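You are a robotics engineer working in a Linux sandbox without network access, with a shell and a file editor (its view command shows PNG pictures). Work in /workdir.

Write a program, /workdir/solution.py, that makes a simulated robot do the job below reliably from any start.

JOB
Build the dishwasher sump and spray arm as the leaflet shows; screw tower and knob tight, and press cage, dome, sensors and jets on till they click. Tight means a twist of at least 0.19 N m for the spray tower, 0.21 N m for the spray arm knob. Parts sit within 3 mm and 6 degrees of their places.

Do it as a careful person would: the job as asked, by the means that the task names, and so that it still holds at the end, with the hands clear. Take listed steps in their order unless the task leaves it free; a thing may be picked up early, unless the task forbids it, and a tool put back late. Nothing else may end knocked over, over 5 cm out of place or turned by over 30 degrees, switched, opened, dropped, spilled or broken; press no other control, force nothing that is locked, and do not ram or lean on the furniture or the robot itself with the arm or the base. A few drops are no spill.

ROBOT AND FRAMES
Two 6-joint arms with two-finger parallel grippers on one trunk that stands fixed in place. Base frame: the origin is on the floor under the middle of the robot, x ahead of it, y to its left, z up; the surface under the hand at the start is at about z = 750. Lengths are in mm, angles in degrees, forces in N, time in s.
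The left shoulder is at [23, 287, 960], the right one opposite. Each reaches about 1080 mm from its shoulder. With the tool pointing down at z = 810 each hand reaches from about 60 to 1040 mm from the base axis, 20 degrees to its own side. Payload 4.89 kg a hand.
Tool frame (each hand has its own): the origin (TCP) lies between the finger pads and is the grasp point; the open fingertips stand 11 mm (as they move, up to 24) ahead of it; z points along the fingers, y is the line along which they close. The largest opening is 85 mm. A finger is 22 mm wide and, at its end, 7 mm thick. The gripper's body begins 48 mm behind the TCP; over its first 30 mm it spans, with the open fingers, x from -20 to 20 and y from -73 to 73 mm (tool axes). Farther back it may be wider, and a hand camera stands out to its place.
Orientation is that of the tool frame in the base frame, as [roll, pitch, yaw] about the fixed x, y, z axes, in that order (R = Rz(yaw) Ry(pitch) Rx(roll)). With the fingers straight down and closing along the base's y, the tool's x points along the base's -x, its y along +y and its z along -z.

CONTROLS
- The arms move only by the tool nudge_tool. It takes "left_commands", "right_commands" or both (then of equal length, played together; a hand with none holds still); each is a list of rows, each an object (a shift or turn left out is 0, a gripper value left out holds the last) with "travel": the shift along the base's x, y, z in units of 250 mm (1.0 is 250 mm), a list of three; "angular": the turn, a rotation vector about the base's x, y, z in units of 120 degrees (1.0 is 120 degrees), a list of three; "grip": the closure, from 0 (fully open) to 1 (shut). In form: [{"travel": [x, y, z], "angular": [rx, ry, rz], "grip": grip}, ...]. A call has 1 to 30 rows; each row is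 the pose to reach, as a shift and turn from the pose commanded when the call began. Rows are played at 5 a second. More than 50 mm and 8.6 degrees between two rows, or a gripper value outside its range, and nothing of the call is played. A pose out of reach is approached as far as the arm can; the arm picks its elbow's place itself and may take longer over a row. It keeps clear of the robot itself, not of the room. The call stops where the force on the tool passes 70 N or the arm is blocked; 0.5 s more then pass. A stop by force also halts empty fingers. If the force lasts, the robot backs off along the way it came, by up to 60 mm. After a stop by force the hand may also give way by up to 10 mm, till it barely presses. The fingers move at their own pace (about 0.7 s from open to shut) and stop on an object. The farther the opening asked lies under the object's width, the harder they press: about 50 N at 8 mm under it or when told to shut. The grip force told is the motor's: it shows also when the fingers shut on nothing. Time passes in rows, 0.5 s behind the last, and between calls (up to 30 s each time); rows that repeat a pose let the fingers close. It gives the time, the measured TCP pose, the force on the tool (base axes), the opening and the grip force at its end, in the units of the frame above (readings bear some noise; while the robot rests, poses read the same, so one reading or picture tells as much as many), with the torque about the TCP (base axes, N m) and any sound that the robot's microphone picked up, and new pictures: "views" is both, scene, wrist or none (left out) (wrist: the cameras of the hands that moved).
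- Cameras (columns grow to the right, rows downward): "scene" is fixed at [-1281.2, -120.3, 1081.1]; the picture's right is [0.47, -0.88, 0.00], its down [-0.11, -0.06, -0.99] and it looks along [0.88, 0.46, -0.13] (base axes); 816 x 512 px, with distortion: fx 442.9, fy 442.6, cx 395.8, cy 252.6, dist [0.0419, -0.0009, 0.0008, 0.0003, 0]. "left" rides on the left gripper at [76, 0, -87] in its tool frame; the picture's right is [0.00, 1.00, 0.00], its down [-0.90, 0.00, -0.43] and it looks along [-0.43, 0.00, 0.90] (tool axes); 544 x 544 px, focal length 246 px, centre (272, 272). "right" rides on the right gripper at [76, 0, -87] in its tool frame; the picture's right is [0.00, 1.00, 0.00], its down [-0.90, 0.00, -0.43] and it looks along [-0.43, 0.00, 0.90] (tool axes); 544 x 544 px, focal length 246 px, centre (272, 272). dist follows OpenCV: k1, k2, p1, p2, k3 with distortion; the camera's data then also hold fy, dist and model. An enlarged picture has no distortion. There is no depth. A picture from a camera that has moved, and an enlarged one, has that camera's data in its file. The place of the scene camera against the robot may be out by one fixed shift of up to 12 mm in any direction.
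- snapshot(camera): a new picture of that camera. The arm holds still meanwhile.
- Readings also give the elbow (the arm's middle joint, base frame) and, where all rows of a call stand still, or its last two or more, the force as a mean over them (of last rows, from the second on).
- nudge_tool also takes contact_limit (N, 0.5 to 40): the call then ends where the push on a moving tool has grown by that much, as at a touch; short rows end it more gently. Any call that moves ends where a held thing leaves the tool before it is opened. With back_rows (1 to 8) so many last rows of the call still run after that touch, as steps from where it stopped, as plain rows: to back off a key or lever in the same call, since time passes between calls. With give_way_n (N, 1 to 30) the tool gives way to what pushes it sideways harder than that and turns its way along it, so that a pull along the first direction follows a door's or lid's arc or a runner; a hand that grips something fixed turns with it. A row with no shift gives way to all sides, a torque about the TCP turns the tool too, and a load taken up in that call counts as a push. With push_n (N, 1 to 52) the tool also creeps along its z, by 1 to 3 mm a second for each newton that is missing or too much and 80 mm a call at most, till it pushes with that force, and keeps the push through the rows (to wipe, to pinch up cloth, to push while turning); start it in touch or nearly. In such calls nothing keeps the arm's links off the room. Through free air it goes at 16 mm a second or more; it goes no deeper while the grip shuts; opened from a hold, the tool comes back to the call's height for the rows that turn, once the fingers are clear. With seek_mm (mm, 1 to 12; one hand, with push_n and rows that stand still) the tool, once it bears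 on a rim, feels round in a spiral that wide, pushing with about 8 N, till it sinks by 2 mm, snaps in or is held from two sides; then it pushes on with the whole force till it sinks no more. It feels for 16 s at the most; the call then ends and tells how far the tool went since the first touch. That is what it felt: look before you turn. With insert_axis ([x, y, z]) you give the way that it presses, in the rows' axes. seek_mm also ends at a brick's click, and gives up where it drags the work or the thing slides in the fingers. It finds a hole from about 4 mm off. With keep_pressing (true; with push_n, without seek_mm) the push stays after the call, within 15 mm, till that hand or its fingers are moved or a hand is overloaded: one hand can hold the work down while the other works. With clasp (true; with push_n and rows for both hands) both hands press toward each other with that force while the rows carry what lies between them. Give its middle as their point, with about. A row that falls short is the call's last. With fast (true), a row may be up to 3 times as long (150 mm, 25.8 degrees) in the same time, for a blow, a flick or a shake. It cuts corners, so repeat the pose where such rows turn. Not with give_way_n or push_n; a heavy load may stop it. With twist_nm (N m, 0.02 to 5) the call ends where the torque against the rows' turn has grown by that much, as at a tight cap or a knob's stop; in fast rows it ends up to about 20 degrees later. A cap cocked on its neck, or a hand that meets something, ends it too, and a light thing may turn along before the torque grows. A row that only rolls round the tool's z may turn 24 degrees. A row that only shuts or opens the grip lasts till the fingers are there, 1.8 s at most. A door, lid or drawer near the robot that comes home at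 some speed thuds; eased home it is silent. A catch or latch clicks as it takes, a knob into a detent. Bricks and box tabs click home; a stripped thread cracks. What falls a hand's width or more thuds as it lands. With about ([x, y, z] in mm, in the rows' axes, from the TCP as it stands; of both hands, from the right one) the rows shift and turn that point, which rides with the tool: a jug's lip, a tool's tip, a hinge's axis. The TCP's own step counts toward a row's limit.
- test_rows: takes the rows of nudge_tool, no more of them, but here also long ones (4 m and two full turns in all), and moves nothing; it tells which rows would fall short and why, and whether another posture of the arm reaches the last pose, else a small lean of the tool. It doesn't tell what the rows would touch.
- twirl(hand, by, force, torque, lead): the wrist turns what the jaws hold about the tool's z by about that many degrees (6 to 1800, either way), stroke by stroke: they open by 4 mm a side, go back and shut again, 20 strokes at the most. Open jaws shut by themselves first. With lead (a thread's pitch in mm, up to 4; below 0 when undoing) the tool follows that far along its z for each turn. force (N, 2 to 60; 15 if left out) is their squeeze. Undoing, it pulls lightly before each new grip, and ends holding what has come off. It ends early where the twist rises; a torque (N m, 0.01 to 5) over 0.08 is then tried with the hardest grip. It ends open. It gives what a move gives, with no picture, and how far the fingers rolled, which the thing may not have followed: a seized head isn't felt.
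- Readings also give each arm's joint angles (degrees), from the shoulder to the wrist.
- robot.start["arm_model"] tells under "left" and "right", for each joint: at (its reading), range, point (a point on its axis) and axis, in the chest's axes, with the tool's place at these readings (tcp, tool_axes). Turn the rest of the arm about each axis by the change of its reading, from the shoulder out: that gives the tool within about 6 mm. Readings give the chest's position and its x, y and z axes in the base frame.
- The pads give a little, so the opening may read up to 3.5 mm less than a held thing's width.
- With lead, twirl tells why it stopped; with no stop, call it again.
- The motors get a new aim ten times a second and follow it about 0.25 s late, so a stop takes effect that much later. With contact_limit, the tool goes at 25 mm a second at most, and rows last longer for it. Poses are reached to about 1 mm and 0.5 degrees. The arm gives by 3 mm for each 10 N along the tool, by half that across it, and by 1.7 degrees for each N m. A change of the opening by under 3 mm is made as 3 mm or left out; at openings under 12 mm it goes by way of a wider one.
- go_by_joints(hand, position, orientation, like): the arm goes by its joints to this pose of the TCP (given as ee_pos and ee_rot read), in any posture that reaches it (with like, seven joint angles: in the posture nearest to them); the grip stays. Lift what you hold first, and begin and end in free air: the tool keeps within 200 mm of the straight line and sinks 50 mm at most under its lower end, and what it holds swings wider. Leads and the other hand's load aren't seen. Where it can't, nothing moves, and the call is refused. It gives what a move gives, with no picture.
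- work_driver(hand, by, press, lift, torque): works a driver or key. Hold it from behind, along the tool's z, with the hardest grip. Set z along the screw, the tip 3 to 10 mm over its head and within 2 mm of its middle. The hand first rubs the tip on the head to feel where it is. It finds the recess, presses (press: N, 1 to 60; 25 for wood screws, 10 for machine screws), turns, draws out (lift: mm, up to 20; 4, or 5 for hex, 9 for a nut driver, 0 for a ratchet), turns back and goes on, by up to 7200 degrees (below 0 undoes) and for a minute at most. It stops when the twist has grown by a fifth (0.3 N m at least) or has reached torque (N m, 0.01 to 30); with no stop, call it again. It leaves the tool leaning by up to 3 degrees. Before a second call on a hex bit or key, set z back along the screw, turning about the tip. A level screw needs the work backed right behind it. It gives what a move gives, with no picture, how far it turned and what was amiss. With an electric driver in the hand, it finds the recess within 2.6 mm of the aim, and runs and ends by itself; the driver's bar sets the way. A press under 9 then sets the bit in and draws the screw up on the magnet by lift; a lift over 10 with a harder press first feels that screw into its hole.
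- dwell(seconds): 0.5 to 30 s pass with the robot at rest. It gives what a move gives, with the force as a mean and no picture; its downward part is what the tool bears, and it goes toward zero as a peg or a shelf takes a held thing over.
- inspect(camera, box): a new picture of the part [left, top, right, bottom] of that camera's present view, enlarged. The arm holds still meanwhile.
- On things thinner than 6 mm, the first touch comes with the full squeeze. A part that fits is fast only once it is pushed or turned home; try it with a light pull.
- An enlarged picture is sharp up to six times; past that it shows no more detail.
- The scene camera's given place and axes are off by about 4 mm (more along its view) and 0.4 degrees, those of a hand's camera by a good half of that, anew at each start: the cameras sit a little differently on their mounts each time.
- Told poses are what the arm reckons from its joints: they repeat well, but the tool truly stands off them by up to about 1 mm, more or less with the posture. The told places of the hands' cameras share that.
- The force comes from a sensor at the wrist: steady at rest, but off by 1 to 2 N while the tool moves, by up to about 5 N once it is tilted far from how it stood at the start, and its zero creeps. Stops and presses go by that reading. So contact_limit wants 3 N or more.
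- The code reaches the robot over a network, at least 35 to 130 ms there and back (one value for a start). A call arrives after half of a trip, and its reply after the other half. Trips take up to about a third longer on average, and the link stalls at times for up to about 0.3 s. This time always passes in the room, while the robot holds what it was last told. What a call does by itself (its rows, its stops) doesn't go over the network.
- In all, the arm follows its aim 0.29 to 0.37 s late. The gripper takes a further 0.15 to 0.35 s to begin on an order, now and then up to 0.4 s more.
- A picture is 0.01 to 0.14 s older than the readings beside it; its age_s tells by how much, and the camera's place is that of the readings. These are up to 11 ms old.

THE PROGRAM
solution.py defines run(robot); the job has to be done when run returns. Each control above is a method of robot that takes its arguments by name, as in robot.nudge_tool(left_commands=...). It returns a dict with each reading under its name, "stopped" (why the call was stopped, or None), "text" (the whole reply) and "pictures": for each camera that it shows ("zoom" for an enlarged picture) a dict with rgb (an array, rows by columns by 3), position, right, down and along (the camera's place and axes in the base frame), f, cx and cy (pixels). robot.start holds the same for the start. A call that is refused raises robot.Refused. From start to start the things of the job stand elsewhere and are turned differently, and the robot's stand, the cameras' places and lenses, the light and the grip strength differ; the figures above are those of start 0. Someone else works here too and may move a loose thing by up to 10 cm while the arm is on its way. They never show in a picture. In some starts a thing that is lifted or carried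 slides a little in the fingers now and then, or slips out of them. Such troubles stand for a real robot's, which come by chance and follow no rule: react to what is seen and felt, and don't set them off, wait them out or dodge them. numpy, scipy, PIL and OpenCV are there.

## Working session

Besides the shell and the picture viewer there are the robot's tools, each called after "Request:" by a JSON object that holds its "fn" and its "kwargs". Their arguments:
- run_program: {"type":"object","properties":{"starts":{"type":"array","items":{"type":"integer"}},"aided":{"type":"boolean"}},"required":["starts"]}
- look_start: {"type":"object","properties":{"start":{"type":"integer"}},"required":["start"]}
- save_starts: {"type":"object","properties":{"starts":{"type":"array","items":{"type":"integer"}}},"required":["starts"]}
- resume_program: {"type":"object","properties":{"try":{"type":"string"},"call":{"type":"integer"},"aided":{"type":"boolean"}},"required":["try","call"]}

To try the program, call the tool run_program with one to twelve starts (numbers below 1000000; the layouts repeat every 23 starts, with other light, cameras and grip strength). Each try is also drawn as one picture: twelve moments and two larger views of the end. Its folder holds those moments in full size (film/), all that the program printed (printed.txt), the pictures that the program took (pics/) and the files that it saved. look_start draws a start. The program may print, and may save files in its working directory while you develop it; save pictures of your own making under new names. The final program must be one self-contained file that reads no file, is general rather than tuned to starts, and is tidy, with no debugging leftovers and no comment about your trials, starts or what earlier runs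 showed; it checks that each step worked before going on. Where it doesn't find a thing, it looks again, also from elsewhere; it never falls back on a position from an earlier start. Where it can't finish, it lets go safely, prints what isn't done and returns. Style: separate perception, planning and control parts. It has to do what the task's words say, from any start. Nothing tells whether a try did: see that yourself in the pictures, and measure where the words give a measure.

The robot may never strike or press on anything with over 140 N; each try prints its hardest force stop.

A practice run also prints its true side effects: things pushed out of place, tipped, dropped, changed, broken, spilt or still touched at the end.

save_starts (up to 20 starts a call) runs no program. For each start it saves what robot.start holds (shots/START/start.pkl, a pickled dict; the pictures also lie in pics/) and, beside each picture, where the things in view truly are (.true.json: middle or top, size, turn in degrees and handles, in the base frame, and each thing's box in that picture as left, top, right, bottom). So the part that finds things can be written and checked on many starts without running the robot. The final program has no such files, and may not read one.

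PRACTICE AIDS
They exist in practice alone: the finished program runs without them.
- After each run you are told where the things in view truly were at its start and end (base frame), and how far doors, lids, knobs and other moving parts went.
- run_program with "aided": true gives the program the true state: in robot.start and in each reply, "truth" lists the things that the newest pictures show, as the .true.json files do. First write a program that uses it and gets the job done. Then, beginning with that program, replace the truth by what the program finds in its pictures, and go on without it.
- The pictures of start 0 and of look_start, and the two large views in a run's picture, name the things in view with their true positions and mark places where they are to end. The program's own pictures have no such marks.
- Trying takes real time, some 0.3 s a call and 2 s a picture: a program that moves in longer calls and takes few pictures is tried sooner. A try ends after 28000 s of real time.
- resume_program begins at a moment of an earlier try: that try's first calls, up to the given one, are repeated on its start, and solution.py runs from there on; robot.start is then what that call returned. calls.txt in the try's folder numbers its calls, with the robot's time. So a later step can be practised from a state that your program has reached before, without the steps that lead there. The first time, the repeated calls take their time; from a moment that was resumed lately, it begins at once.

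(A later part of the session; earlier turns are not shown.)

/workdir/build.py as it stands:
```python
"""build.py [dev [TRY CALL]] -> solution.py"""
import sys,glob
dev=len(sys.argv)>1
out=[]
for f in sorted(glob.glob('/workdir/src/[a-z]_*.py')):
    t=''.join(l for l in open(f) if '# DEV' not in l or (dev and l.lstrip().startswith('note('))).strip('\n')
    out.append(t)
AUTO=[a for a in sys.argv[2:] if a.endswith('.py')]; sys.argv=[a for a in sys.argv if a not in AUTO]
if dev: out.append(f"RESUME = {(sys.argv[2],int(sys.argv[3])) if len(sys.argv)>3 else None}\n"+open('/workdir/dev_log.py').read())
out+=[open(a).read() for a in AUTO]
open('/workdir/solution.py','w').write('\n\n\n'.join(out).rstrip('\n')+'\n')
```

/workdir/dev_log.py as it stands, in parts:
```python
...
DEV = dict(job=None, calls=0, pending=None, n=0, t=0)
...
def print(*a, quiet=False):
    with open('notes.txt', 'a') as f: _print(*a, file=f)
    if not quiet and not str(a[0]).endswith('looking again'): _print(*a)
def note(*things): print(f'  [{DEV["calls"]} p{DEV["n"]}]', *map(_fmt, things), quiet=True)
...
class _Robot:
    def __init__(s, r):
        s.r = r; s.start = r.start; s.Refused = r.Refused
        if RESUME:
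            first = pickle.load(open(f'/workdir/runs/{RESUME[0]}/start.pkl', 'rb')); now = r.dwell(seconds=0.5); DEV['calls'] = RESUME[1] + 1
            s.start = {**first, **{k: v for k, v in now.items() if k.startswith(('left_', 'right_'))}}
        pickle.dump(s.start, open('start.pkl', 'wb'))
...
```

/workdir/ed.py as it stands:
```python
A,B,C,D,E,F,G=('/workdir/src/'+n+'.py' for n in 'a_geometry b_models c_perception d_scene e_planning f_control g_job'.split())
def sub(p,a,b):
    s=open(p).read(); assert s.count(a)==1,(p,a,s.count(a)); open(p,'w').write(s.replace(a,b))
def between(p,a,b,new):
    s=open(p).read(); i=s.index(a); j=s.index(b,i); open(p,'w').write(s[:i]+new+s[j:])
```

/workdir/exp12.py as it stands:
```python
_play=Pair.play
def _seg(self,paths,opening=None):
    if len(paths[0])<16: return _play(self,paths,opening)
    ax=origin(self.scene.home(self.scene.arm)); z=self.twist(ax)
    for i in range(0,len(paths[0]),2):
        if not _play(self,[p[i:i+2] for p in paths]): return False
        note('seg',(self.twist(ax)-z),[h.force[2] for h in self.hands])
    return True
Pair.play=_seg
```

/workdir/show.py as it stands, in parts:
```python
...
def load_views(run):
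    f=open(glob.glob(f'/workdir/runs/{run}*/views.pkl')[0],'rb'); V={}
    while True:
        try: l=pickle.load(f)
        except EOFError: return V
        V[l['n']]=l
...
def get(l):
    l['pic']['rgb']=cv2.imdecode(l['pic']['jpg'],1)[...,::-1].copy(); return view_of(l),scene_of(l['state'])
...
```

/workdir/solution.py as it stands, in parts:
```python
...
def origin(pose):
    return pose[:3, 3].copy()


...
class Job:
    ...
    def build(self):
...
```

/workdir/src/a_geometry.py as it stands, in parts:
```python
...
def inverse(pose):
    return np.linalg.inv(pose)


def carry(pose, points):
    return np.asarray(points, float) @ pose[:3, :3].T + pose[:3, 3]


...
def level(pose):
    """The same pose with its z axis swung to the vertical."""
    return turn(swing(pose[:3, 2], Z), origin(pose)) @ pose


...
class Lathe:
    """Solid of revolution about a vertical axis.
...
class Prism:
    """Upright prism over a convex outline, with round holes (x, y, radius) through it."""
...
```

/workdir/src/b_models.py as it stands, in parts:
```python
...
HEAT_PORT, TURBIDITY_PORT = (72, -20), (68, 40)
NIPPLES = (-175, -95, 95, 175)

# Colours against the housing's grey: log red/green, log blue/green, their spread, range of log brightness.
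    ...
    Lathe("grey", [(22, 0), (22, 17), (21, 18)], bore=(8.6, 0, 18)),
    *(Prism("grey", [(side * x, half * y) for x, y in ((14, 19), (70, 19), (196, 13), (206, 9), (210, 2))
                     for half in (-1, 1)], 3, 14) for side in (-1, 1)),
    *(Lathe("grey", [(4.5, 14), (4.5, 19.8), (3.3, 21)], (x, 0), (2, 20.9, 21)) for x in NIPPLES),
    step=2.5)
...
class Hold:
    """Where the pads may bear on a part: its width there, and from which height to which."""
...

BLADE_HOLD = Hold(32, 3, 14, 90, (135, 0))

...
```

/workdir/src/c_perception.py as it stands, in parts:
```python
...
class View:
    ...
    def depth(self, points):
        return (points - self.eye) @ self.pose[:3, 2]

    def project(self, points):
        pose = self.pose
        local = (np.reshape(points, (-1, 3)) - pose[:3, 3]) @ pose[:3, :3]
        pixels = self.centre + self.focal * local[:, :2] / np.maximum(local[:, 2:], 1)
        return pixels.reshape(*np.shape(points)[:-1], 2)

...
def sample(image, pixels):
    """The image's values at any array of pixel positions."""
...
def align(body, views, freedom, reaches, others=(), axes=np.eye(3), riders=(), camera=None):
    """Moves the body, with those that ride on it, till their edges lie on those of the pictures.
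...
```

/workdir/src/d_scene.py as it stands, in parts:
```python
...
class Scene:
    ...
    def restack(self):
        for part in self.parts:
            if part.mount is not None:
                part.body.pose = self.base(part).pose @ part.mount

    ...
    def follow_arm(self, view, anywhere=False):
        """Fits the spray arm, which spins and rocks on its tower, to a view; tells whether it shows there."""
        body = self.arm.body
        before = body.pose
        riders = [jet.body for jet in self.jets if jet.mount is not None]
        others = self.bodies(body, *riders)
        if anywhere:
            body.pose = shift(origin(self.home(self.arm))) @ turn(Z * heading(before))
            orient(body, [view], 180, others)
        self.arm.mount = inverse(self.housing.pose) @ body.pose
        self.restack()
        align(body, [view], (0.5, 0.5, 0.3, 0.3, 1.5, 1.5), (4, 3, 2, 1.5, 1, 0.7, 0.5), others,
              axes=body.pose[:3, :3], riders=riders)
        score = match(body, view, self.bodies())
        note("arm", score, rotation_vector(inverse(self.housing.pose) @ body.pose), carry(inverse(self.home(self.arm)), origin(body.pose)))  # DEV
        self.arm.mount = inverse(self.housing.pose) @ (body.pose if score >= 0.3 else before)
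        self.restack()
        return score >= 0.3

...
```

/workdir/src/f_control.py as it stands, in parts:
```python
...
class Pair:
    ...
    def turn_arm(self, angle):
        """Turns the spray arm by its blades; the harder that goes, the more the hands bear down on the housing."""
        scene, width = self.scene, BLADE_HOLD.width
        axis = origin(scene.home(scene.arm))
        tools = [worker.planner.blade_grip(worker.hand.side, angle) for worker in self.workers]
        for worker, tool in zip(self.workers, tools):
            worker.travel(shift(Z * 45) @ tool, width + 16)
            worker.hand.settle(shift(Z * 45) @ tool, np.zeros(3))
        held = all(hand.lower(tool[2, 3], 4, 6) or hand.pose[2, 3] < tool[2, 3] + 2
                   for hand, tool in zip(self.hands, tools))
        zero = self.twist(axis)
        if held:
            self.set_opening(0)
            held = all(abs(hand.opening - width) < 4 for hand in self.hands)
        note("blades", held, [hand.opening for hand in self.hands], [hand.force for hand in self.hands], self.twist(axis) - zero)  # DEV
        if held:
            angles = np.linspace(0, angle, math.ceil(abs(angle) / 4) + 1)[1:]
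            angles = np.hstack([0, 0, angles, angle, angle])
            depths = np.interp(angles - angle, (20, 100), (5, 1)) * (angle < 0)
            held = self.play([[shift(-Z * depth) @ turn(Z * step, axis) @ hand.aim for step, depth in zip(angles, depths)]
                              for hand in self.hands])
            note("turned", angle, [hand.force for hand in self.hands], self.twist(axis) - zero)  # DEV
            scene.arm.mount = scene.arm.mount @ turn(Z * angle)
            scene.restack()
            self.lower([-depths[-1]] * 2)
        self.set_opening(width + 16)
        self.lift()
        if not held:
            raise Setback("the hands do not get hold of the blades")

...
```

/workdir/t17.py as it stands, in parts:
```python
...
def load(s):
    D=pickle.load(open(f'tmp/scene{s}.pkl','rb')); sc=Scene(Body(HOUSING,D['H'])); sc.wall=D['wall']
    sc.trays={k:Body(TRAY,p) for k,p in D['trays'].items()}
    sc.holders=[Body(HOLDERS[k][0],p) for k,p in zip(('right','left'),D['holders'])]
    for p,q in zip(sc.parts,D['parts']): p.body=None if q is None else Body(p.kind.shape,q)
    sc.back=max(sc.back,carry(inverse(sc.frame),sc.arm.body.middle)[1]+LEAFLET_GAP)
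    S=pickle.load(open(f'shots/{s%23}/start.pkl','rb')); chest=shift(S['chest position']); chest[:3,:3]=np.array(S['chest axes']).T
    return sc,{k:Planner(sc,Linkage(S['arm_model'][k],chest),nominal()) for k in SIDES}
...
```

```bash
cd /workdir && python3 - <<'E'
from ed import *
sub('/workdir/build.py','''f"RESUME = {(sys.argv[2],int(sys.argv[3])) if len(sys.argv)>3 else None}\\n"''','''f"RESUME = {list(zip(sys.argv[2::2],map(int,sys.argv[3::2]))) or None}\\n"''')
sub('/workdir/dev_log.py','''        if RESUME:
            first = pickle.load(open(f'/workdir/runs/{RESUME[0]}/start.pkl', 'rb')); now = r.dwell(seconds=0.5); DEV['calls'] = RESUME[1] + 1
''','''        global RESUME
        if RESUME:
            now = r.dwell(seconds=0.5)
            RESUME = min(RESUME, key=lambda c: sum(np.linalg.norm(origin(v[2]) - now[k + '_ee_pos']) for k, v in pickle.load(open(f'/workdir/runs/{c[0]}/state{c[1]}.pkl', 'rb'))['cams'].items()))
            first = pickle.load(open(f'/workdir/runs/{RESUME[0]}/start.pkl', 'rb')); DEV['calls'] = RESUME[1] + 1; note('resumed', RESUME)
''')
E
python3 build.py dev 030_start111 544 030_start97 530 030_start104 511 exp12.py && python3 -c "import solution" && grep -n "^RESUME =" solution.py
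```

```text
2222:RESUME = [('030_start111', 544), ('030_start97', 530), ('030_start104', 511)]
```

Request:
{"fn": "resume_program", "kwargs": {"try": "030_start111", "call": 544, "aided": true}}

```text
start 111: the program ran to its end; ended at 1555 s after 310 calls; force stops 0; side effects: none; picture: runs/033_start111/film.png
truly, at the start (base frame, mm): sump housing middle [614.0, 48.0, 784.0], turned -135.0 degrees; check ball middle [808.0, 352.0, 767.0], turned -135.0 degrees; overfill float middle [757.0, 247.0, 768.0], turned -27.0 degrees; sump screen middle [840.0, 187.0, 765.0], turned -45.0 degrees; diverter disc middle [339.0, -109.0, 768.0], turned 163.0 degrees; fine filter middle [489.0, -178.0, 775.0], turned 117.0 degrees; coarse filter middle [399.0, -245.0, 782.0], turned -57.0 degrees; arm bearing ring middle [457.0, -95.0, 762.0], turned -135.0 degrees; lower spray arm middle [728.0, -67.0, 761.0], turned -135.0 degrees; ball cage middle [768.0, 312.0, 770.0], turned -135.0 degrees; float dome middle [682.0, 226.0, 775.0], turned -135.0 degrees; turbidity sensor middle [430.0, -20.0, 773.0], turned -135.0 degrees; heat sensor middle [415.0, -59.0, 767.0], turned -5.0 degrees; spray tower middle [539.0, -126.0, 797.0], turned -135.0 degrees; spray arm knob middle [399.0, -153.0, 766.0], turned -135.0 degrees; blue spray jet middle [731.0, 348.0, 757.0], turned 130.0 degrees
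truly, at the end (base frame, mm): sump housing middle [614.0, 48.0, 784.0], turned -137.0 degrees; check ball middle [691.0, 66.0, 803.0], turned 179.0 degrees; overfill float middle [650.0, 112.0, 807.0], turned -28.0 degrees; sump screen middle [601.0, 62.0, 793.0], turned -137.0 degrees; fine filter middle [576.0, 88.0, 803.0], turned 115.0 degrees; coarse filter middle [576.0, 87.0, 815.0], turned 44.0 degrees; lower spray arm middle [629.0, 32.0, 861.0], turned -134.0 degrees; ball cage middle [691.0, 66.0, 806.0], turned -132.0 degrees; float dome middle [650.0, 112.0, 808.0], turned -166.0 degrees; turbidity sensor middle [592.0, -27.0, 804.0], turned -136.0 degrees; heat sensor middle [548.0, 14.0, 800.0], turned 45.0 degrees; spray tower middle [630.0, 32.0, 839.0], turned 87.0 degrees; spray arm knob middle [630.0, 32.0, 877.0], turned -37.0 degrees; blue spray jet middle [563.0, -36.0, 873.0], turned 41.0 degrees; blue spray jet middle [696.0, 100.0, 873.0], turned -147.0 degrees; orange spray jet middle [508.0, -94.0, 873.0], turned 136.0 degrees
All parts are fitted.
calls 854 t 1554.9 cpu 40
```

```bash
cd /workdir; ls runs | tail -3; cut -c1-170 runs/033_start111/notes.txt | grep -vE "housing|in hand|home in|grip " | awk '/TRUE/{t=$0; sub(/.*TRUE/,"",t); next} {print $0, (/seg|tighten|turned|blades/?t:"")}' | cut -c1-200 | head -90
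```

```text
031_start2
032_start2
033_start111
  [545 p0] resumed (030_start111 544) 
== making room for the knob call 545 t 0 cpu 1 
== making room for the orange jet call 545 t 0 cpu 1 
== making room for the orange jet call 545 t 0 cpu 1 
== making room for the blue jet call 545 t 0 cpu 1 
== making room for the blue jet call 545 t 0 cpu 1 
== spray arm call 545 t 0 cpu 1 
  [561 p3] gripped 44.00 44 [-0.8 -0.6  0.1] 
  [572 p6] inserted 23.84 0 [-0.9 -0.7 -2.3] 
  [574 p6] pushed -0.56 0 [-4.3 -0.9  0.4] 
  [577 p7] arm 0.62 [ -0.1  -0.1 -80.8] [0.4 0.5 0.2] 
  [577 p7] seated 0.61 [-0.  -0.1 -0. ] -0.07 
== knob call 577 t 1009.0 cpu 3 
  [587 p10] gripped 31.90 32 [-0.8 -0.4  0. ] 
  [596 p13] inserted 7.70 0 [-1.1 -0.6  0. ] 
  [598 p13] stroke 299.80 True 0.01 [-0.2  0.   2.5] -1.50 
  [601 p14] seated 0.72 [-0.8 -0.5  0. ] 0.00 
  [613 p14] stroke 600.50 True -0.02 [ 0.3 -1.   2.7] -1.97 
  [621 p14] stroke 900.30 True 0.03 [-0.1 -0.8  2.3] -1.80 
  [631 p14] stroke 1200.80 True 0.05 [-0.8 -0.9  2.3] -1.97 
  [641 p14] stroke 1462.10 False -0.34 [-1.3 -1.6  0. ] -1.76 
  [645 p15] arm 0.56 [ -0.1  -0.1 -79.7] [ 0.3 -0.1  0. ] 
  [660 p16] tighten [32. 35. 42. 48.] [ 1.4 -1.8  9.3]   {'tower': -137, ' knob': -168, 'y arm': 98} -135.00
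== setting the spray arm straight call 663 t 1200.5 cpu 12 
  [666 p17] arm 0.57 [  0.1   0.2 -82. ] [-0.2  0.8  0.1] 
  [686 p17] blades True (34.70 34.70) ([-0.5 -0.9 -0.3] [-0.3  0.2  0.4]) -0.14  {'tower': -137, ' knob': -169, 'y arm': 98} -135.00
  [687 p17] seg 0.13 (2.60 2.70)  {'tower': -137, ' knob': -169, 'y arm': 98} -135.00
  [688 p17] seg 0.27 (2.90 4.10)  {'tower': -137, ' knob': -176, 'y arm': 90} -135.00
  [689 p17] seg 0.36 (3.70 4.60)  {'tower': -137, ' knob': 176, 'y arm': 82} -135.00
  [690 p17] seg 0.42 (6.00 4.70)  {'tower': -137, ' knob': 168, 'y arm': 74} -135.00
  [691 p17] seg 0.50 (6.00 6.90)  {'tower': -137, ' knob': 160, 'y arm': 67} -135.00
  [692 p17] seg 0.58 (6.60 6.80)  {'tower': -137, ' knob': 152, 'y arm': 59} -135.00
  [693 p17] seg 0.54 (8.00 7.20)  {'tower': -137, ' knob': 145, 'y arm': 51} -135.00
  [694 p17] seg 0.59 (8.40 8.50)  {'tower': -137, ' knob': 137, 'y arm': 43} -135.00
  [695 p17] seg 0.70 (8.20 9.00)  {'tower': -138, ' knob': 129, 'y arm': 35} -135.00
  [696 p17] seg 0.78 (10.40 8.10)  {'tower': -138, ' knob': 122, 'y arm': 28} -135.00
  [697 p17] seg 0.76 (10.00 11.50)  {'tower': -138, ' knob': 114, 'y arm': 20} -135.00
  [698 p17] seg 0.80 (10.90 11.00)  {'tower': -138, ' knob': 106, 'y arm': 12} -135.00
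  [699 p17] seg 1.06 (10.90 10.80)  {'tower': -138, ' knob': 98, 'y arm': 4} -135.00
  [700 p17] seg 1.22 (10.50 11.10)  {'tower': -137, ' knob': 98, 'y arm': 2} -137.00
  [701 p17] seg 1.07 (10.90 10.19)  {'tower': -137, ' knob': 98, 'y arm': 2} -137.00
  [701 p17] turned -98.00 ([-0.  -2.7 10.9] [-6.9  4.  10.2]) 0.93  {'tower': -137, ' knob': 98, 'y arm': 2} -137.00
  [707 p18] arm 0.60 [   0.2   -0.1 -178.2] [-0.6 -0.2  0.1] 
== orange jet call 707 t 1279.9 cpu 21 
  [718 p21] gripped 16.70 17 [0.1 0.9 0.8] 
  [722 p23] arm 0.72 [  -0.3   -0.2 -178.4] [-0.4 -0.1  0.1] 
  [724 p24] arm 0.75 [  -1.7   -0.2 -178.4] [-0.4 -0.   0.2] 
  [730 p24] inserted -2.34 0 [0.  0.8 2.3] 
  [733 p25] arm 0.86 [  -0.8    0.  -178.5] [-0.2 -0.6  0.2] 
  [733 p25] seated 0.71 [-0.1  0.   0. ] 0.00 
== orange jet call 733 t 1322.9 cpu 22 
  [745 p28] gripped 16.70 17 [-0.1  0.9  0.4] 
  [750 p30] arm 0.50 [   2.8    0.  -178.1] [-0.2 -0.8  0.3] 
  [752 p31] arm 0.71 [   2.6    0.  -177.9] [ 0.  -0.8  0.3] 
  [754 p31] inserted -3.88 0.22 [-1.   0.5  0.8] 
  [757 p32] arm 0.76 [   0.3    0.2 -178. ] [0.4 0.  0.2] 
  [757 p32] seated 0.73 [-0.1 -0.   0. ] -0.00 
== blue jet call 757 t 1358.7 cpu 24 
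  [770 p35] gripped 16.70 17 [-0.4  0.5  0.4] 
  [775 p37] arm 0.51 [  -0.1    0.3 -178.4] [ 0.2 -0.1  0.3] 
  [777 p38] arm 0.48 [   0.1    0.3 -178.2] [ 0.8 -0.3  0.4] 
  [783 p38] inserted 5.13 0.32 [-0.2  0.9  1.3] 
  [784 p38] pushed 4.63 0.32 [-1.3  2.2  7.9] 
  [785 p38] >> the left tool went since the first touch: [-1.9, 1.7, -3.7] 
  [785 p38] >> stopped in row 2 (left hand): it sank and bears again, or is held from two sides; the commanded pose is now the measured one 
  [785 p38] sought 1.03 [-0.  2.  8.] 
  [790 p39] arm 0.54 [  -0.2    0.7 -177.1] [ 0.8 -0.5  0.4] 
  [790 p39] seated 0.83 [0.2 0.2 0. ] 0.00 
== blue jet call 790 t 1413.6 cpu 25 
  [802 p42] gripped 16.70 17 [-0.3  0.7  0.5] 
  [807 p44] arm 0.45 [  -0.4    0.6 -176.8] [ 0.  -0.8  0.4] 
  [809 p45] arm 0.42 [  -0.4    0.6 -176.6] [-0.5 -0.6  0.4] 
  [814 p45] inserted 1.54 0.32 [-0.2  0.9  1.3] 
  [817 p46] arm 0.73 [  -0.2    0.5 -176.5] [-0.4 -0.1  0.5] 
  [817 p46] seated 0.84 [ 0.   0.1 -0. ] 0.00 
== pressing the jets call 817 t 1453.1 cpu 26 
  [819 p47] arm 0.60 [  -0.1   -0.1 -177. ] [ 0.5 -0.5  0.1] 
  [827 p47] jets [0.1 0.6] 0 (904.80 904.80) 
  [828 p47] jets [5.3 6.6] 0 (904.70 904.50) 
  [829 p47] jets [ 9.1 11.4] 0 (904.60 904.30) 
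  [830 p47] >> heard: snap 
  [830 p47] jets [12.5 14.7] 1 (904.40 903.30) 
  [831 p47] jets [18.  21.4] 1 (904.20 903.10) 
  [832 p47] >> heard: snap 
  [832 p47] jets [20.6 26.1] 2 (903.60 903.00) 
== pressing the jets call 833 t 1491.4 cpu 31 
  [837 p48] arm 0.62 [  -0.1   -0.  -177.2] [ 0.3 -0.3 -0.1] 
  [841 p48] jets [0.4 1. ] 0 (904.70 905.20) 
  [842 p48] jets [5.4 5.6] 0 (904.50 905.00) 
  [843 p48] jets [ 9.2 10. ] 0 (904.50 904.80) 
```

```bash
cd /workdir; awk '/^== orange jet/{f=1} /^== pressing/{f=0} f' runs/033_start111/notes.txt | grep -E "==|in hand|arm |inserted|home in|grip " | cut -c1-150; export OMP_NUM_THREADS=1; python3 show.py 033 24 31 37 38 44 45
```

```text
== orange jet call 707 t 1279.9 cpu 21
  [709 p19] grip orange jet 6.44 (29 44.98 15.00 [ 6.6 -0.  27.7])
  [714 p20] home in 0.69 [-0.   0.5  0. ] -0.00
  [717 p21] home in 0.61 [-0.5 -0.4  0. ] -0.00
  [719 p22] in hand 0.49 0.20 [ 0.9  0.  -0.9] [0.  1.9 0. ]
  [722 p23] arm 0.72 [  -0.3   -0.2 -178.4] [-0.4 -0.1  0.1]
  [724 p24] in hand 0.53 0.07 [ 1.3  0.1 -1.5] [-0.   2.1 -0. ]
  [724 p24] arm 0.75 [  -1.7   -0.2 -178.4] [-0.4 -0.   0.2]
  [730 p24] inserted -2.34 0 [0.  0.8 2.3]
  [733 p25] arm 0.86 [  -0.8    0.  -178.5] [-0.2 -0.6  0.2]
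== orange jet call 733 t 1322.9 cpu 22
  [735 p26] grip orange jet 0.45 (29 -45.02 0.00 [-0.   0.  25.8])
  [737 p27] home in 0.73 [-0.1 -0.4  0. ] -0.00
  [744 p28] home in 0.59 [-0.1  0.   0. ] -0.00
  [746 p29] in hand 0.47 0.12 [ 1.2  0.  -1.5] [ 0.   0.5 -0. ]
  [750 p30] arm 0.50 [   2.8    0.  -178.1] [-0.2 -0.8  0.3]
  [752 p31] in hand 0.45 0.08 [ 1.5 -0.  -1.7] [-0.  1. -0.]
  [752 p31] arm 0.71 [   2.6    0.  -177.9] [ 0.  -0.8  0.3]
  [754 p31] inserted -3.88 0.22 [-1.   0.5  0.8]
  [757 p32] arm 0.76 [   0.3    0.2 -178. ] [0.4 0.  0.2]
== blue jet call 757 t 1358.7 cpu 24
  [759 p33] grip blue jet 0.43 (29 -45.02 0.00 [-0.   0.  25.8])
  [761 p34] home in 0.81 [-0.5 -0.2  0. ] -0.00
  [768 p35] home in 0.72 [ 0.4 -0.3  0. ] -0.00
  [771 p36] in hand 0.55 0.21 [ 1.3  0.1 -1.3] [ 0.   0.8 -0. ]
  [775 p37] arm 0.51 [  -0.1    0.3 -178.4] [ 0.2 -0.1  0.3]
  [777 p38] in hand 0.72 0.05 [ 1.8  0.1 -2. ] [0. 1. 0.]
  [777 p38] arm 0.48 [   0.1    0.3 -178.2] [ 0.8 -0.3  0.4]
  [783 p38] inserted 5.13 0.32 [-0.2  0.9  1.3]
  [790 p39] arm 0.54 [  -0.2    0.7 -177.1] [ 0.8 -0.5  0.4]
== blue jet call 790 t 1413.6 cpu 25
  [792 p40] grip blue jet 2.05 (29 -45.02 0.00 [-8.   0.  25.8])
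  [794 p41] home in 0.76 [ 0.  -0.8  0. ] -0.00
  [801 p42] home in 0.64 [ 0.5 -0.   0. ] -0.00
  [803 p43] in hand 0.43 0.18 [ 1.3  0.1 -1.3] [0.  0.2 0. ]
  [807 p44] arm 0.45 [  -0.4    0.6 -176.8] [ 0.  -0.8  0.4]
  [809 p45] in hand 0.61 0.09 [ 1.9  0.1 -1.9] [ 0.   0.8 -0. ]
  [809 p45] arm 0.42 [  -0.4    0.6 -176.6] [-0.5 -0.6  0.4]
  [814 p45] inserted 1.54 0.32 [-0.2  0.9  1.3]
  [817 p46] arm 0.73 [  -0.2    0.5 -176.5] [-0.4 -0.1  0.5]
```

View /workdir/tmp/o.png

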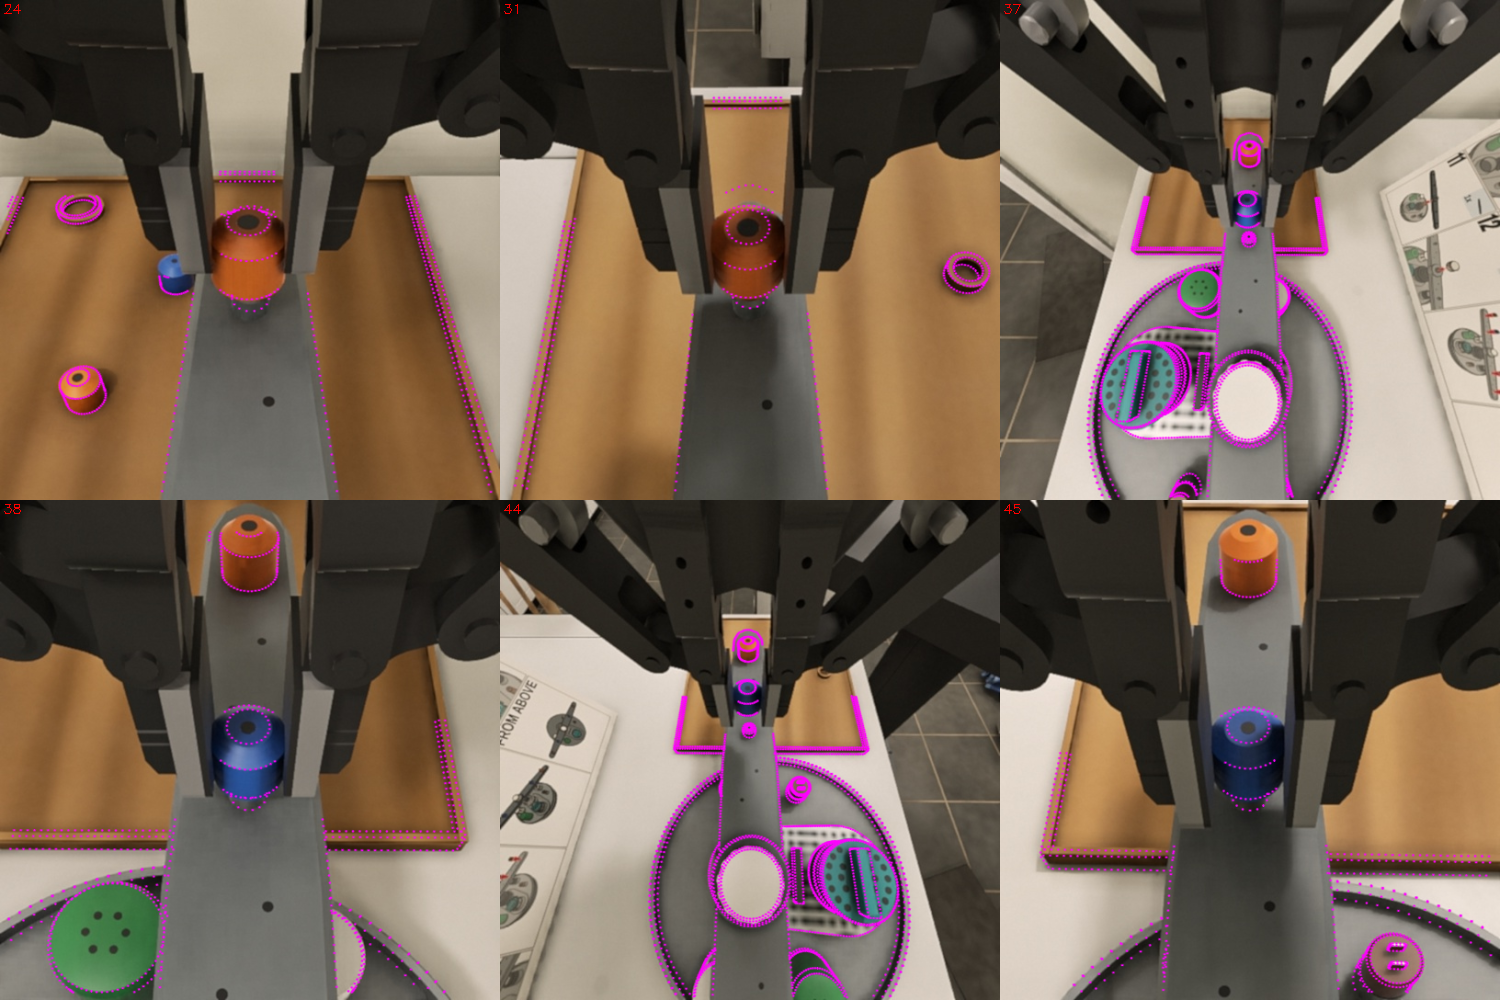

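```bash
cd /workdir && export OMP_NUM_THREADS=1 && cat > t27.py <<'E'
from show import *
V=load_views('033'); rows=[]
for n,x0,x1 in ((24,120,165),(31,-165,-120),(38,40,85),(38,110,210),(45,-85,-40),(45,-210,-110)):
    v,sc=get(V[n]); P=level(sc.arm.body.pose)
    for sgn in (1,-1):
        xs=np.arange(x0,x1,0.125)*sgn; ys=np.arange(-24,24,0.125)
        pts=carry(P,np.stack(np.broadcast_arrays(xs[None],ys[:,None],13.0),-1))
        if v.depth(pts).min()<20: continue
        px=v.project(pts)
        if not ((px>0)&(px<len(v.rgb))).all(-1).mean()>0.5: continue
        im=sample(v.rgb,px); L=sample(v.lab,px)
        for k in np.linspace(20,len(xs)-20,4).astype(int):
            g=np.linalg.norm(np.diff(L[:,k-12:k+12].mean(1),axis=0),axis=1); pk=[i for i in range(2,len(g)-2) if g[i]==g[i-2:i+3].max() and g[i]>0.35 and abs(ys[i])>8]
            print(n,f'x={abs(xs[k]):.0f} model {np.interp(abs(xs[k]),(14,70,196,206,210),(19,19,13,9,2)):.1f}:',' '.join(f'{ys[i]+.06:.1f}({g[i]:.1f})' for i in pk))
        rows.append(im[...,::-1])
cv2.imwrite('tmp/o.png',np.vstack([np.hstack([rows[0],rows[1],rows[2],rows[4]]),np.pad(np.hstack([rows[3],rows[5]])[:,:1440],((0,0),(0,0),(0,0)))]))
E
timeout 100 python3 t27.py
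```

```text
24 x=122 model 16.5: -23.6(0.4) -22.2(0.4) -21.6(0.4) -20.2(0.4) -19.2(0.7) -18.7(0.9) -18.1(1.0) -17.1(5.2) -15.7(0.7) -14.9(2.7) -13.9(0.5) -11.2(0.5) 11.7(0.4) 13.7(0.8) 14.2(0.7) 14.8(0.8) 15.4(0.9) 16.7(6.0) 18.6(0.4) 19.1(0.6) 22.1(0.5)
24 x=136 model 15.9: -23.2(0.4) -20.3(0.4) -16.8(4.9) -14.6(1.9) -12.1(0.4) -11.3(0.4) 8.9(0.4) 9.7(0.4) 14.4(0.5) 15.2(0.6) 16.7(5.7) 18.1(0.4) 18.7(0.4)
24 x=149 model 15.2: -19.3(0.4) -18.8(0.4) -18.1(0.4) -16.1(5.2) -13.9(1.6) -13.1(0.4) 13.8(1.1) 14.4(0.6) 16.1(5.6) 17.6(0.4) 18.6(0.4)
24 x=162 model 14.6: -18.8(0.5) -18.4(0.5) -17.6(0.4) -16.7(0.8) -15.4(4.2) -13.8(0.6) -12.8(0.4) 13.2(2.0) 14.2(0.5) 15.4(4.6) 20.7(0.4) 22.9(0.4)
31 x=162 model 14.6: -18.2(0.6) -15.3(7.8) -13.2(0.6) 8.2(0.6) 8.9(0.8) 15.3(5.1) 19.9(0.4) 20.8(0.5) 22.2(0.4) 22.7(0.4)
31 x=149 model 15.2: -16.1(7.5) -14.1(0.4) -13.6(0.5) -11.8(0.5) -11.3(0.5) 12.1(0.4) 12.7(0.4) 14.1(0.4) 14.4(0.5) 15.9(5.6) 17.2(0.4) 19.4(0.4) 20.3(0.5) 22.6(0.4) 23.4(0.4)
31 x=136 model 15.9: -16.7(6.3) -14.9(0.4) -14.3(0.6) -13.8(0.5) 13.8(0.5) 14.3(0.7) 15.1(0.5) 16.4(6.0) 19.3(0.5)
31 x=122 model 16.5: -21.1(0.4) -19.9(0.5) -19.2(0.7) -18.6(0.9) -17.2(5.2) -16.3(0.4) -14.9(0.9) -13.3(1.0) -12.4(0.4) -10.1(0.8) 8.8(0.4) 10.1(0.5) 16.9(6.3) 18.7(0.4) 19.2(0.5) 20.3(0.4) 21.6(0.4) 22.4(0.5) 23.2(0.4)
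38 x=42 model 19.0: -23.7(0.5) -22.3(0.8) -20.9(6.0) -18.9(6.3) -16.8(2.4) -16.1(0.5) 8.7(0.5) 19.4(0.6) 20.4(5.3) 21.7(0.5) 22.8(0.9)
38 x=56 model 19.0: -19.2(5.4) -16.9(1.8) -15.9(0.5) 20.6(6.2) 22.2(0.7)
38 x=69 model 19.0: -19.2(2.9) -17.1(1.7) -16.2(0.4) 20.6(6.5) 22.8(2.0)
38 x=82 model 18.4: -21.3(0.5) -20.2(0.4) -18.8(4.0) -16.8(0.6) -16.4(0.7) 17.7(0.5) 18.6(0.4) 19.8(4.1)
38 x=112 model 17.0: -20.2(6.8) -15.3(0.4) -12.9(6.4) -11.9(0.6) -10.9(2.5) -9.4(3.3) -8.4(0.7) 8.3(0.4) 8.7(0.4) 9.3(0.6) 10.1(3.1) 11.6(1.8) 12.9(0.5) 14.1(5.9) 20.3(0.5) 21.3(5.7)
38 x=144 model 15.5: -21.4(0.4) -17.9(2.3) -17.2(3.2) -16.1(1.9) -14.9(2.2) -13.4(0.5) -12.3(2.5) -10.8(2.1) 11.9(2.2) 12.7(0.6) 13.2(0.5) 14.3(2.6) 16.7(2.0) 17.9(1.4) 19.3(2.9) 20.2(1.3)
38 x=176 model 14.0: -23.1(0.5) -21.3(0.7) -20.4(3.2) -19.3(2.6) -16.7(4.4) -14.4(3.2) -12.2(2.4) -8.4(2.9) 8.6(4.7) 10.9(0.4) 12.9(2.8) 15.3(3.3) 16.8(0.6) 19.3(4.8) 21.3(0.6) 22.7(2.6)
38 x=208 model 6.4: -23.6(0.7) -22.9(0.5) -20.8(3.3) -19.4(5.2) -16.7(0.4) -15.8(0.4) 8.2(1.3) 13.1(0.5) 14.9(0.4) 22.3(3.9)
45 x=82 model 18.4: -20.9(0.4) -19.4(4.4) -17.3(1.4) 10.4(1.5) 11.6(0.9) 16.6(0.4) 18.7(5.1) 20.3(0.5)
45 x=69 model 19.0: -23.1(0.6) -20.2(4.9) -18.1(1.1) -13.9(0.7) -13.4(0.7) -10.8(0.6) -10.4(0.8) 8.4(0.7) 9.3(0.7) 10.6(0.5) 11.1(0.4) 11.7(0.4) 13.4(0.4) 13.8(0.5) 14.7(0.5) 16.4(0.4) 17.2(1.0) 19.3(2.0) 22.1(0.7)
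45 x=56 model 19.0: -20.4(5.5) -18.3(0.8) 9.3(0.4) 14.4(0.5) 15.3(0.4) 16.9(0.4) 19.2(3.6)
45 x=42 model 19.0: -22.4(0.4) -21.1(0.4) -20.4(0.5) -19.7(0.7) -19.2(0.8) -18.2(0.8) 8.4(0.5) 15.8(0.6) 16.7(0.8) 17.8(0.6) 19.2(4.2) 20.9(0.8) 22.1(0.9) 22.6(0.8)
45 x=208 model 6.4: -21.9(4.9) 16.7(0.4) 17.3(0.4) 20.1(5.6) 21.3(3.3) 22.2(0.5) 22.8(0.4)
45 x=176 model 14.0: -23.2(4.1) -22.1(0.4) -21.4(0.4) -19.4(6.9) -14.2(4.9) -11.9(2.0) -8.4(4.6) 8.6(5.0) 10.8(0.4) 12.9(1.2) 15.4(3.9) 18.1(7.4) 20.3(4.1) 22.9(2.2)
45 x=144 model 15.5: -21.1(2.9) -19.9(2.4) -18.9(0.9) -17.1(0.5) -16.4(0.7) -15.7(0.6) -15.2(0.4) -13.9(1.0) -12.8(4.3) 11.8(3.7) 12.7(4.5) 15.1(4.2) 17.2(1.0) 17.9(2.7) 18.8(3.2) 20.1(0.4) 21.7(0.6)
45 x=112 model 17.0: -23.4(5.0) -16.6(0.5) -15.6(4.6) -14.1(0.5) -13.1(2.6) -11.8(0.4) -10.2(3.2) 9.6(3.8) 11.9(2.4) 12.9(0.4) 14.2(4.8) 22.1(4.8)
```

```bash
cd /workdir && python3 - <<'E'
from ed import *
between(B,'''    *(Prism("grey", [(side * x, half * y)''','''    *(Lathe("grey", [(4.5, 14)''','''    *(Prism("grey", [(side * (x - inset), half * (y - inset)) for x, y in BLADE_OUTLINE for half in (-1, 1)], low, high)
      for side in (-1, 1) for inset, low, high in ((0, 3, 12), (2, 12, 14))),
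''')
sub(B,'NIPPLES = (-175, -95, 95, 175)','NIPPLES = (-175, -95, 95, 175)\nBLADE_OUTLINE = ((14, 20), (70, 20), (196, 13.8), (206, 9.5), (210, 2.5))')
sub(B,'Hold(32, 3, 14, 90, (135, 0))','Hold(34.5, 3, 14, 90, (135, 0))')
sub(D,'(0.5, 0.5, 0.3, 0.3, 1.5, 1.5)','(0.5, 0.5, 0.2, 0, 1.5, 1.5)')
sub(D,'''        self.arm.mount = inverse(self.housing.pose) @ body.pose
        self.restack()
        align(''','''        self.arm.mount = inverse(self.housing.pose) @ level(body.pose)
        self.restack()
        align(''')
sub(F,'(20, 100), (5, 1))','(20, 100), (7, 1))')
E
export OMP_NUM_THREADS=1; cat > t28.py <<'E'
from show import *
import d_scene
d_scene.note=lambda *a: print(*[np.round(x,2) if not isinstance(x,str) else x for x in a])
V=load_views('033')
for n in (7,15,17,18,23,24,30,31,37,38,44,45):
    v,sc=get(V[n]); print(n,end=' '); sc.follow_arm(v)
E
timeout 200 python3 t28.py; for s in 95 97 104 106 111; do echo "== $s"; awk '/^== fine/{f=1} /^== bearing/{f=0} f' runs/030_start$s/notes.txt | grep -E "==|inserted|pushed|sought|pressed|looking|first touch|seated" | cut -c1-110; done
```

```text
7 arm 0.63 [  0.01   0.01 -80.55] [ 0.48  0.49 -0.  ]
15 arm 0.58 [ -0.04  -0.05 -79.73] [ 0.29  0.17 -0.09]
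17 arm 0.57 [  0.29   0.34 -81.83] [-0.19  0.17 -0.07]
18 arm 0.58 [  -0.08   -0.   -178.16] [ 0.03 -0.48  0.26]
23 arm 0.68 [  -0.28   -0.   -178.28] [-0.09 -0.09  0.11]
24 arm 0.63 [  -0.34   -0.   -178.37] [-0.3  -0.    0.18]
30 arm 0.52 [  -0.08   -0.   -178.23] [ 0.48 -0.18  0.23]
31 arm 0.54 [  -0.05   -0.   -177.99] [ 0.28 -0.62  0.26]
37 arm 0.5 [  -0.55   -0.01 -178.44] [-0.19 -0.12  0.22]
38 arm 0.54 [   0.03    0.   -178.42] [-0.11 -0.29  0.36]
44 arm 0.44 [  -0.19   -0.01 -177.04] [ 0.32 -1.04  0.29]
45 arm 0.43 [  -0.39   -0.01 -176.79] [ 0.1  -0.54  0.38]
== 95
== fine filter call 455 t 1020.7 cpu 238
  [478 p119] inserted 13.40 0 [-0.3 -0.6 -2.7]
  [479 p119] pushed 11.50 0 [-0.6 -0.5  2.8]
  [482 p120] seated 0.50 [ 0.4 -0.6  0. ] -0.00
  [486 p120] pressed 25 -1.19 [-3.3 -1.7 17.6] 0
  [487 p120] pressed 40 -3.29 [-6.2 -3.3 38.3] 0
fine filter: it has not gone home; looking again
  [491 p121] seated 0.33 [-0.6  0.3  0. ] 0.00
  [494 p121] pressed 25 -1.29 [-2.9 -1.9 20.5] 0
  [495 p121] pressed 40 -1.59 [-5.5 -3.6 37.6] 0
== coarse filter call 497 t 1094.0 cpu 243
  [519 p127] inserted 22.40 0 [ 0.5  0.5 -2.8]
  [520 p127] pushed 11.50 0 [ 0.7  0.1 -1.7]
  [521 p127] >> the right tool went since the first touch: [-0.6, -1.7, -6.5]
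  [521 p127] sought 4.70 [ 0.5 -0.1  7. ]
coarse filter: it does not go into its place; looking again
  [535 p129] inserted 20.30 0 [-1.  -1.  -0.3]
  [537 p129] pushed 3.50 0 [-2.2 -1.7  8.5]
  [538 p129] >> the right tool went since the first touch: [-1.8, -4.3, -3.0]
  [538 p129] sought 0.60 [-0.5  0.   6.8]
  [543 p130] seated 0.56 [-1.1 -1.5  0. ] 0.92
== 97
== fine filter call 419 t 770.1 cpu 91
  [446 p95] inserted 5.90 0 [ 0.6  0.2 -0.1]
  [449 p96] seated 0.37 [-0.4  0.8  0. ] -0.00
  [453 p96] pressed 25 -1.45 [-1.5 -2.3 20.4] 0
  [454 p96] pressed 40 -1.35 [-4.  -5.1 38. ] 0
== coarse filter call 456 t 829.5 cpu 94
  [479 p102] inserted 0.00 0 [ 0.  -0.1  1.5]
  [482 p103] seated 0.63 [-0.4  0.6  0. ] -0.61
== 104
== fine filter call 422 t 761.7 cpu 86
  [446 p95] inserted 14.00 0 [-1.3  0.9 -1.2]
  [447 p95] pushed 10.70 0 [-1.2  0.1  4.2]
  [450 p96] seated 0.49 [0.7 0.  0. ] 0.00
  [454 p96] pressed 25 -0.92 [-3.5  0.  17.2] 0
  [455 p96] pressed 40 -1.12 [-8.9 -3.6 38.2] 0
== coarse filter call 456 t 817.9 cpu 90
  [479 p102] inserted 18.00 0 [-0.3  1.3 -2.3]
  [480 p102] pushed 2.80 0 [-0.8  0.6  4.9]
  [481 p102] >> the right tool went since the first touch: [1.6, -2.2, -2.6]
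  [481 p102] sought 0.00 [-0.4  0.9  8. ]
  [486 p103] seated 0.61 [-0.1  1.5  0. ] 0.28
== 106
== fine filter call 559 t 1054.7 cpu 123
  [582 p143] inserted 6.00 0 [-0.6  1.3 -0.8]
  [585 p144] seated 0.35 [-0.7  0.4  0. ] 0.00
  [589 p144] pressed 25 -0.56 [-2.  -1.4 21.5] 0
  [590 p144] pressed 40 -1.06 [-3.8 -2.8 37.4] 0
== coarse filter call 592 t 1110.6 cpu 126
  [615 p150] inserted 0.00 0 [0.6 1.  2.3]
  [618 p151] seated 0.65 [-0.2 -0.2  0. ] -1.02
== 111
== fine filter call 428 t 765.4 cpu 88
  [454 p104] inserted 7.80 0.17 [-0.2  0.5 -4.1]
  [457 p105] seated 0.55 [-0.2  0.1  0. ] -0.00
  [461 p105] pressed 25 -0.58 [-2.4 -1.2 16.3] 0
  [462 p105] pressed 40 -0.48 [-7.  -3.9 38.3] 0
== coarse filter call 464 t 822.7 cpu 91
  [491 p111] inserted 21.30 0 [-0.3  0.  -2.3]
  [493 p111] pushed 4.80 0 [-0.8 -0.7  8.1]
  [494 p111] >> the right tool went since the first touch: [-2.2, -2.8, -4.7]
  [494 p111] sought -0.10 [-1.1 -0.2  6.7]
  [499 p112] seated 0.64 [-1.3 -1.   0. ] -0.15
```

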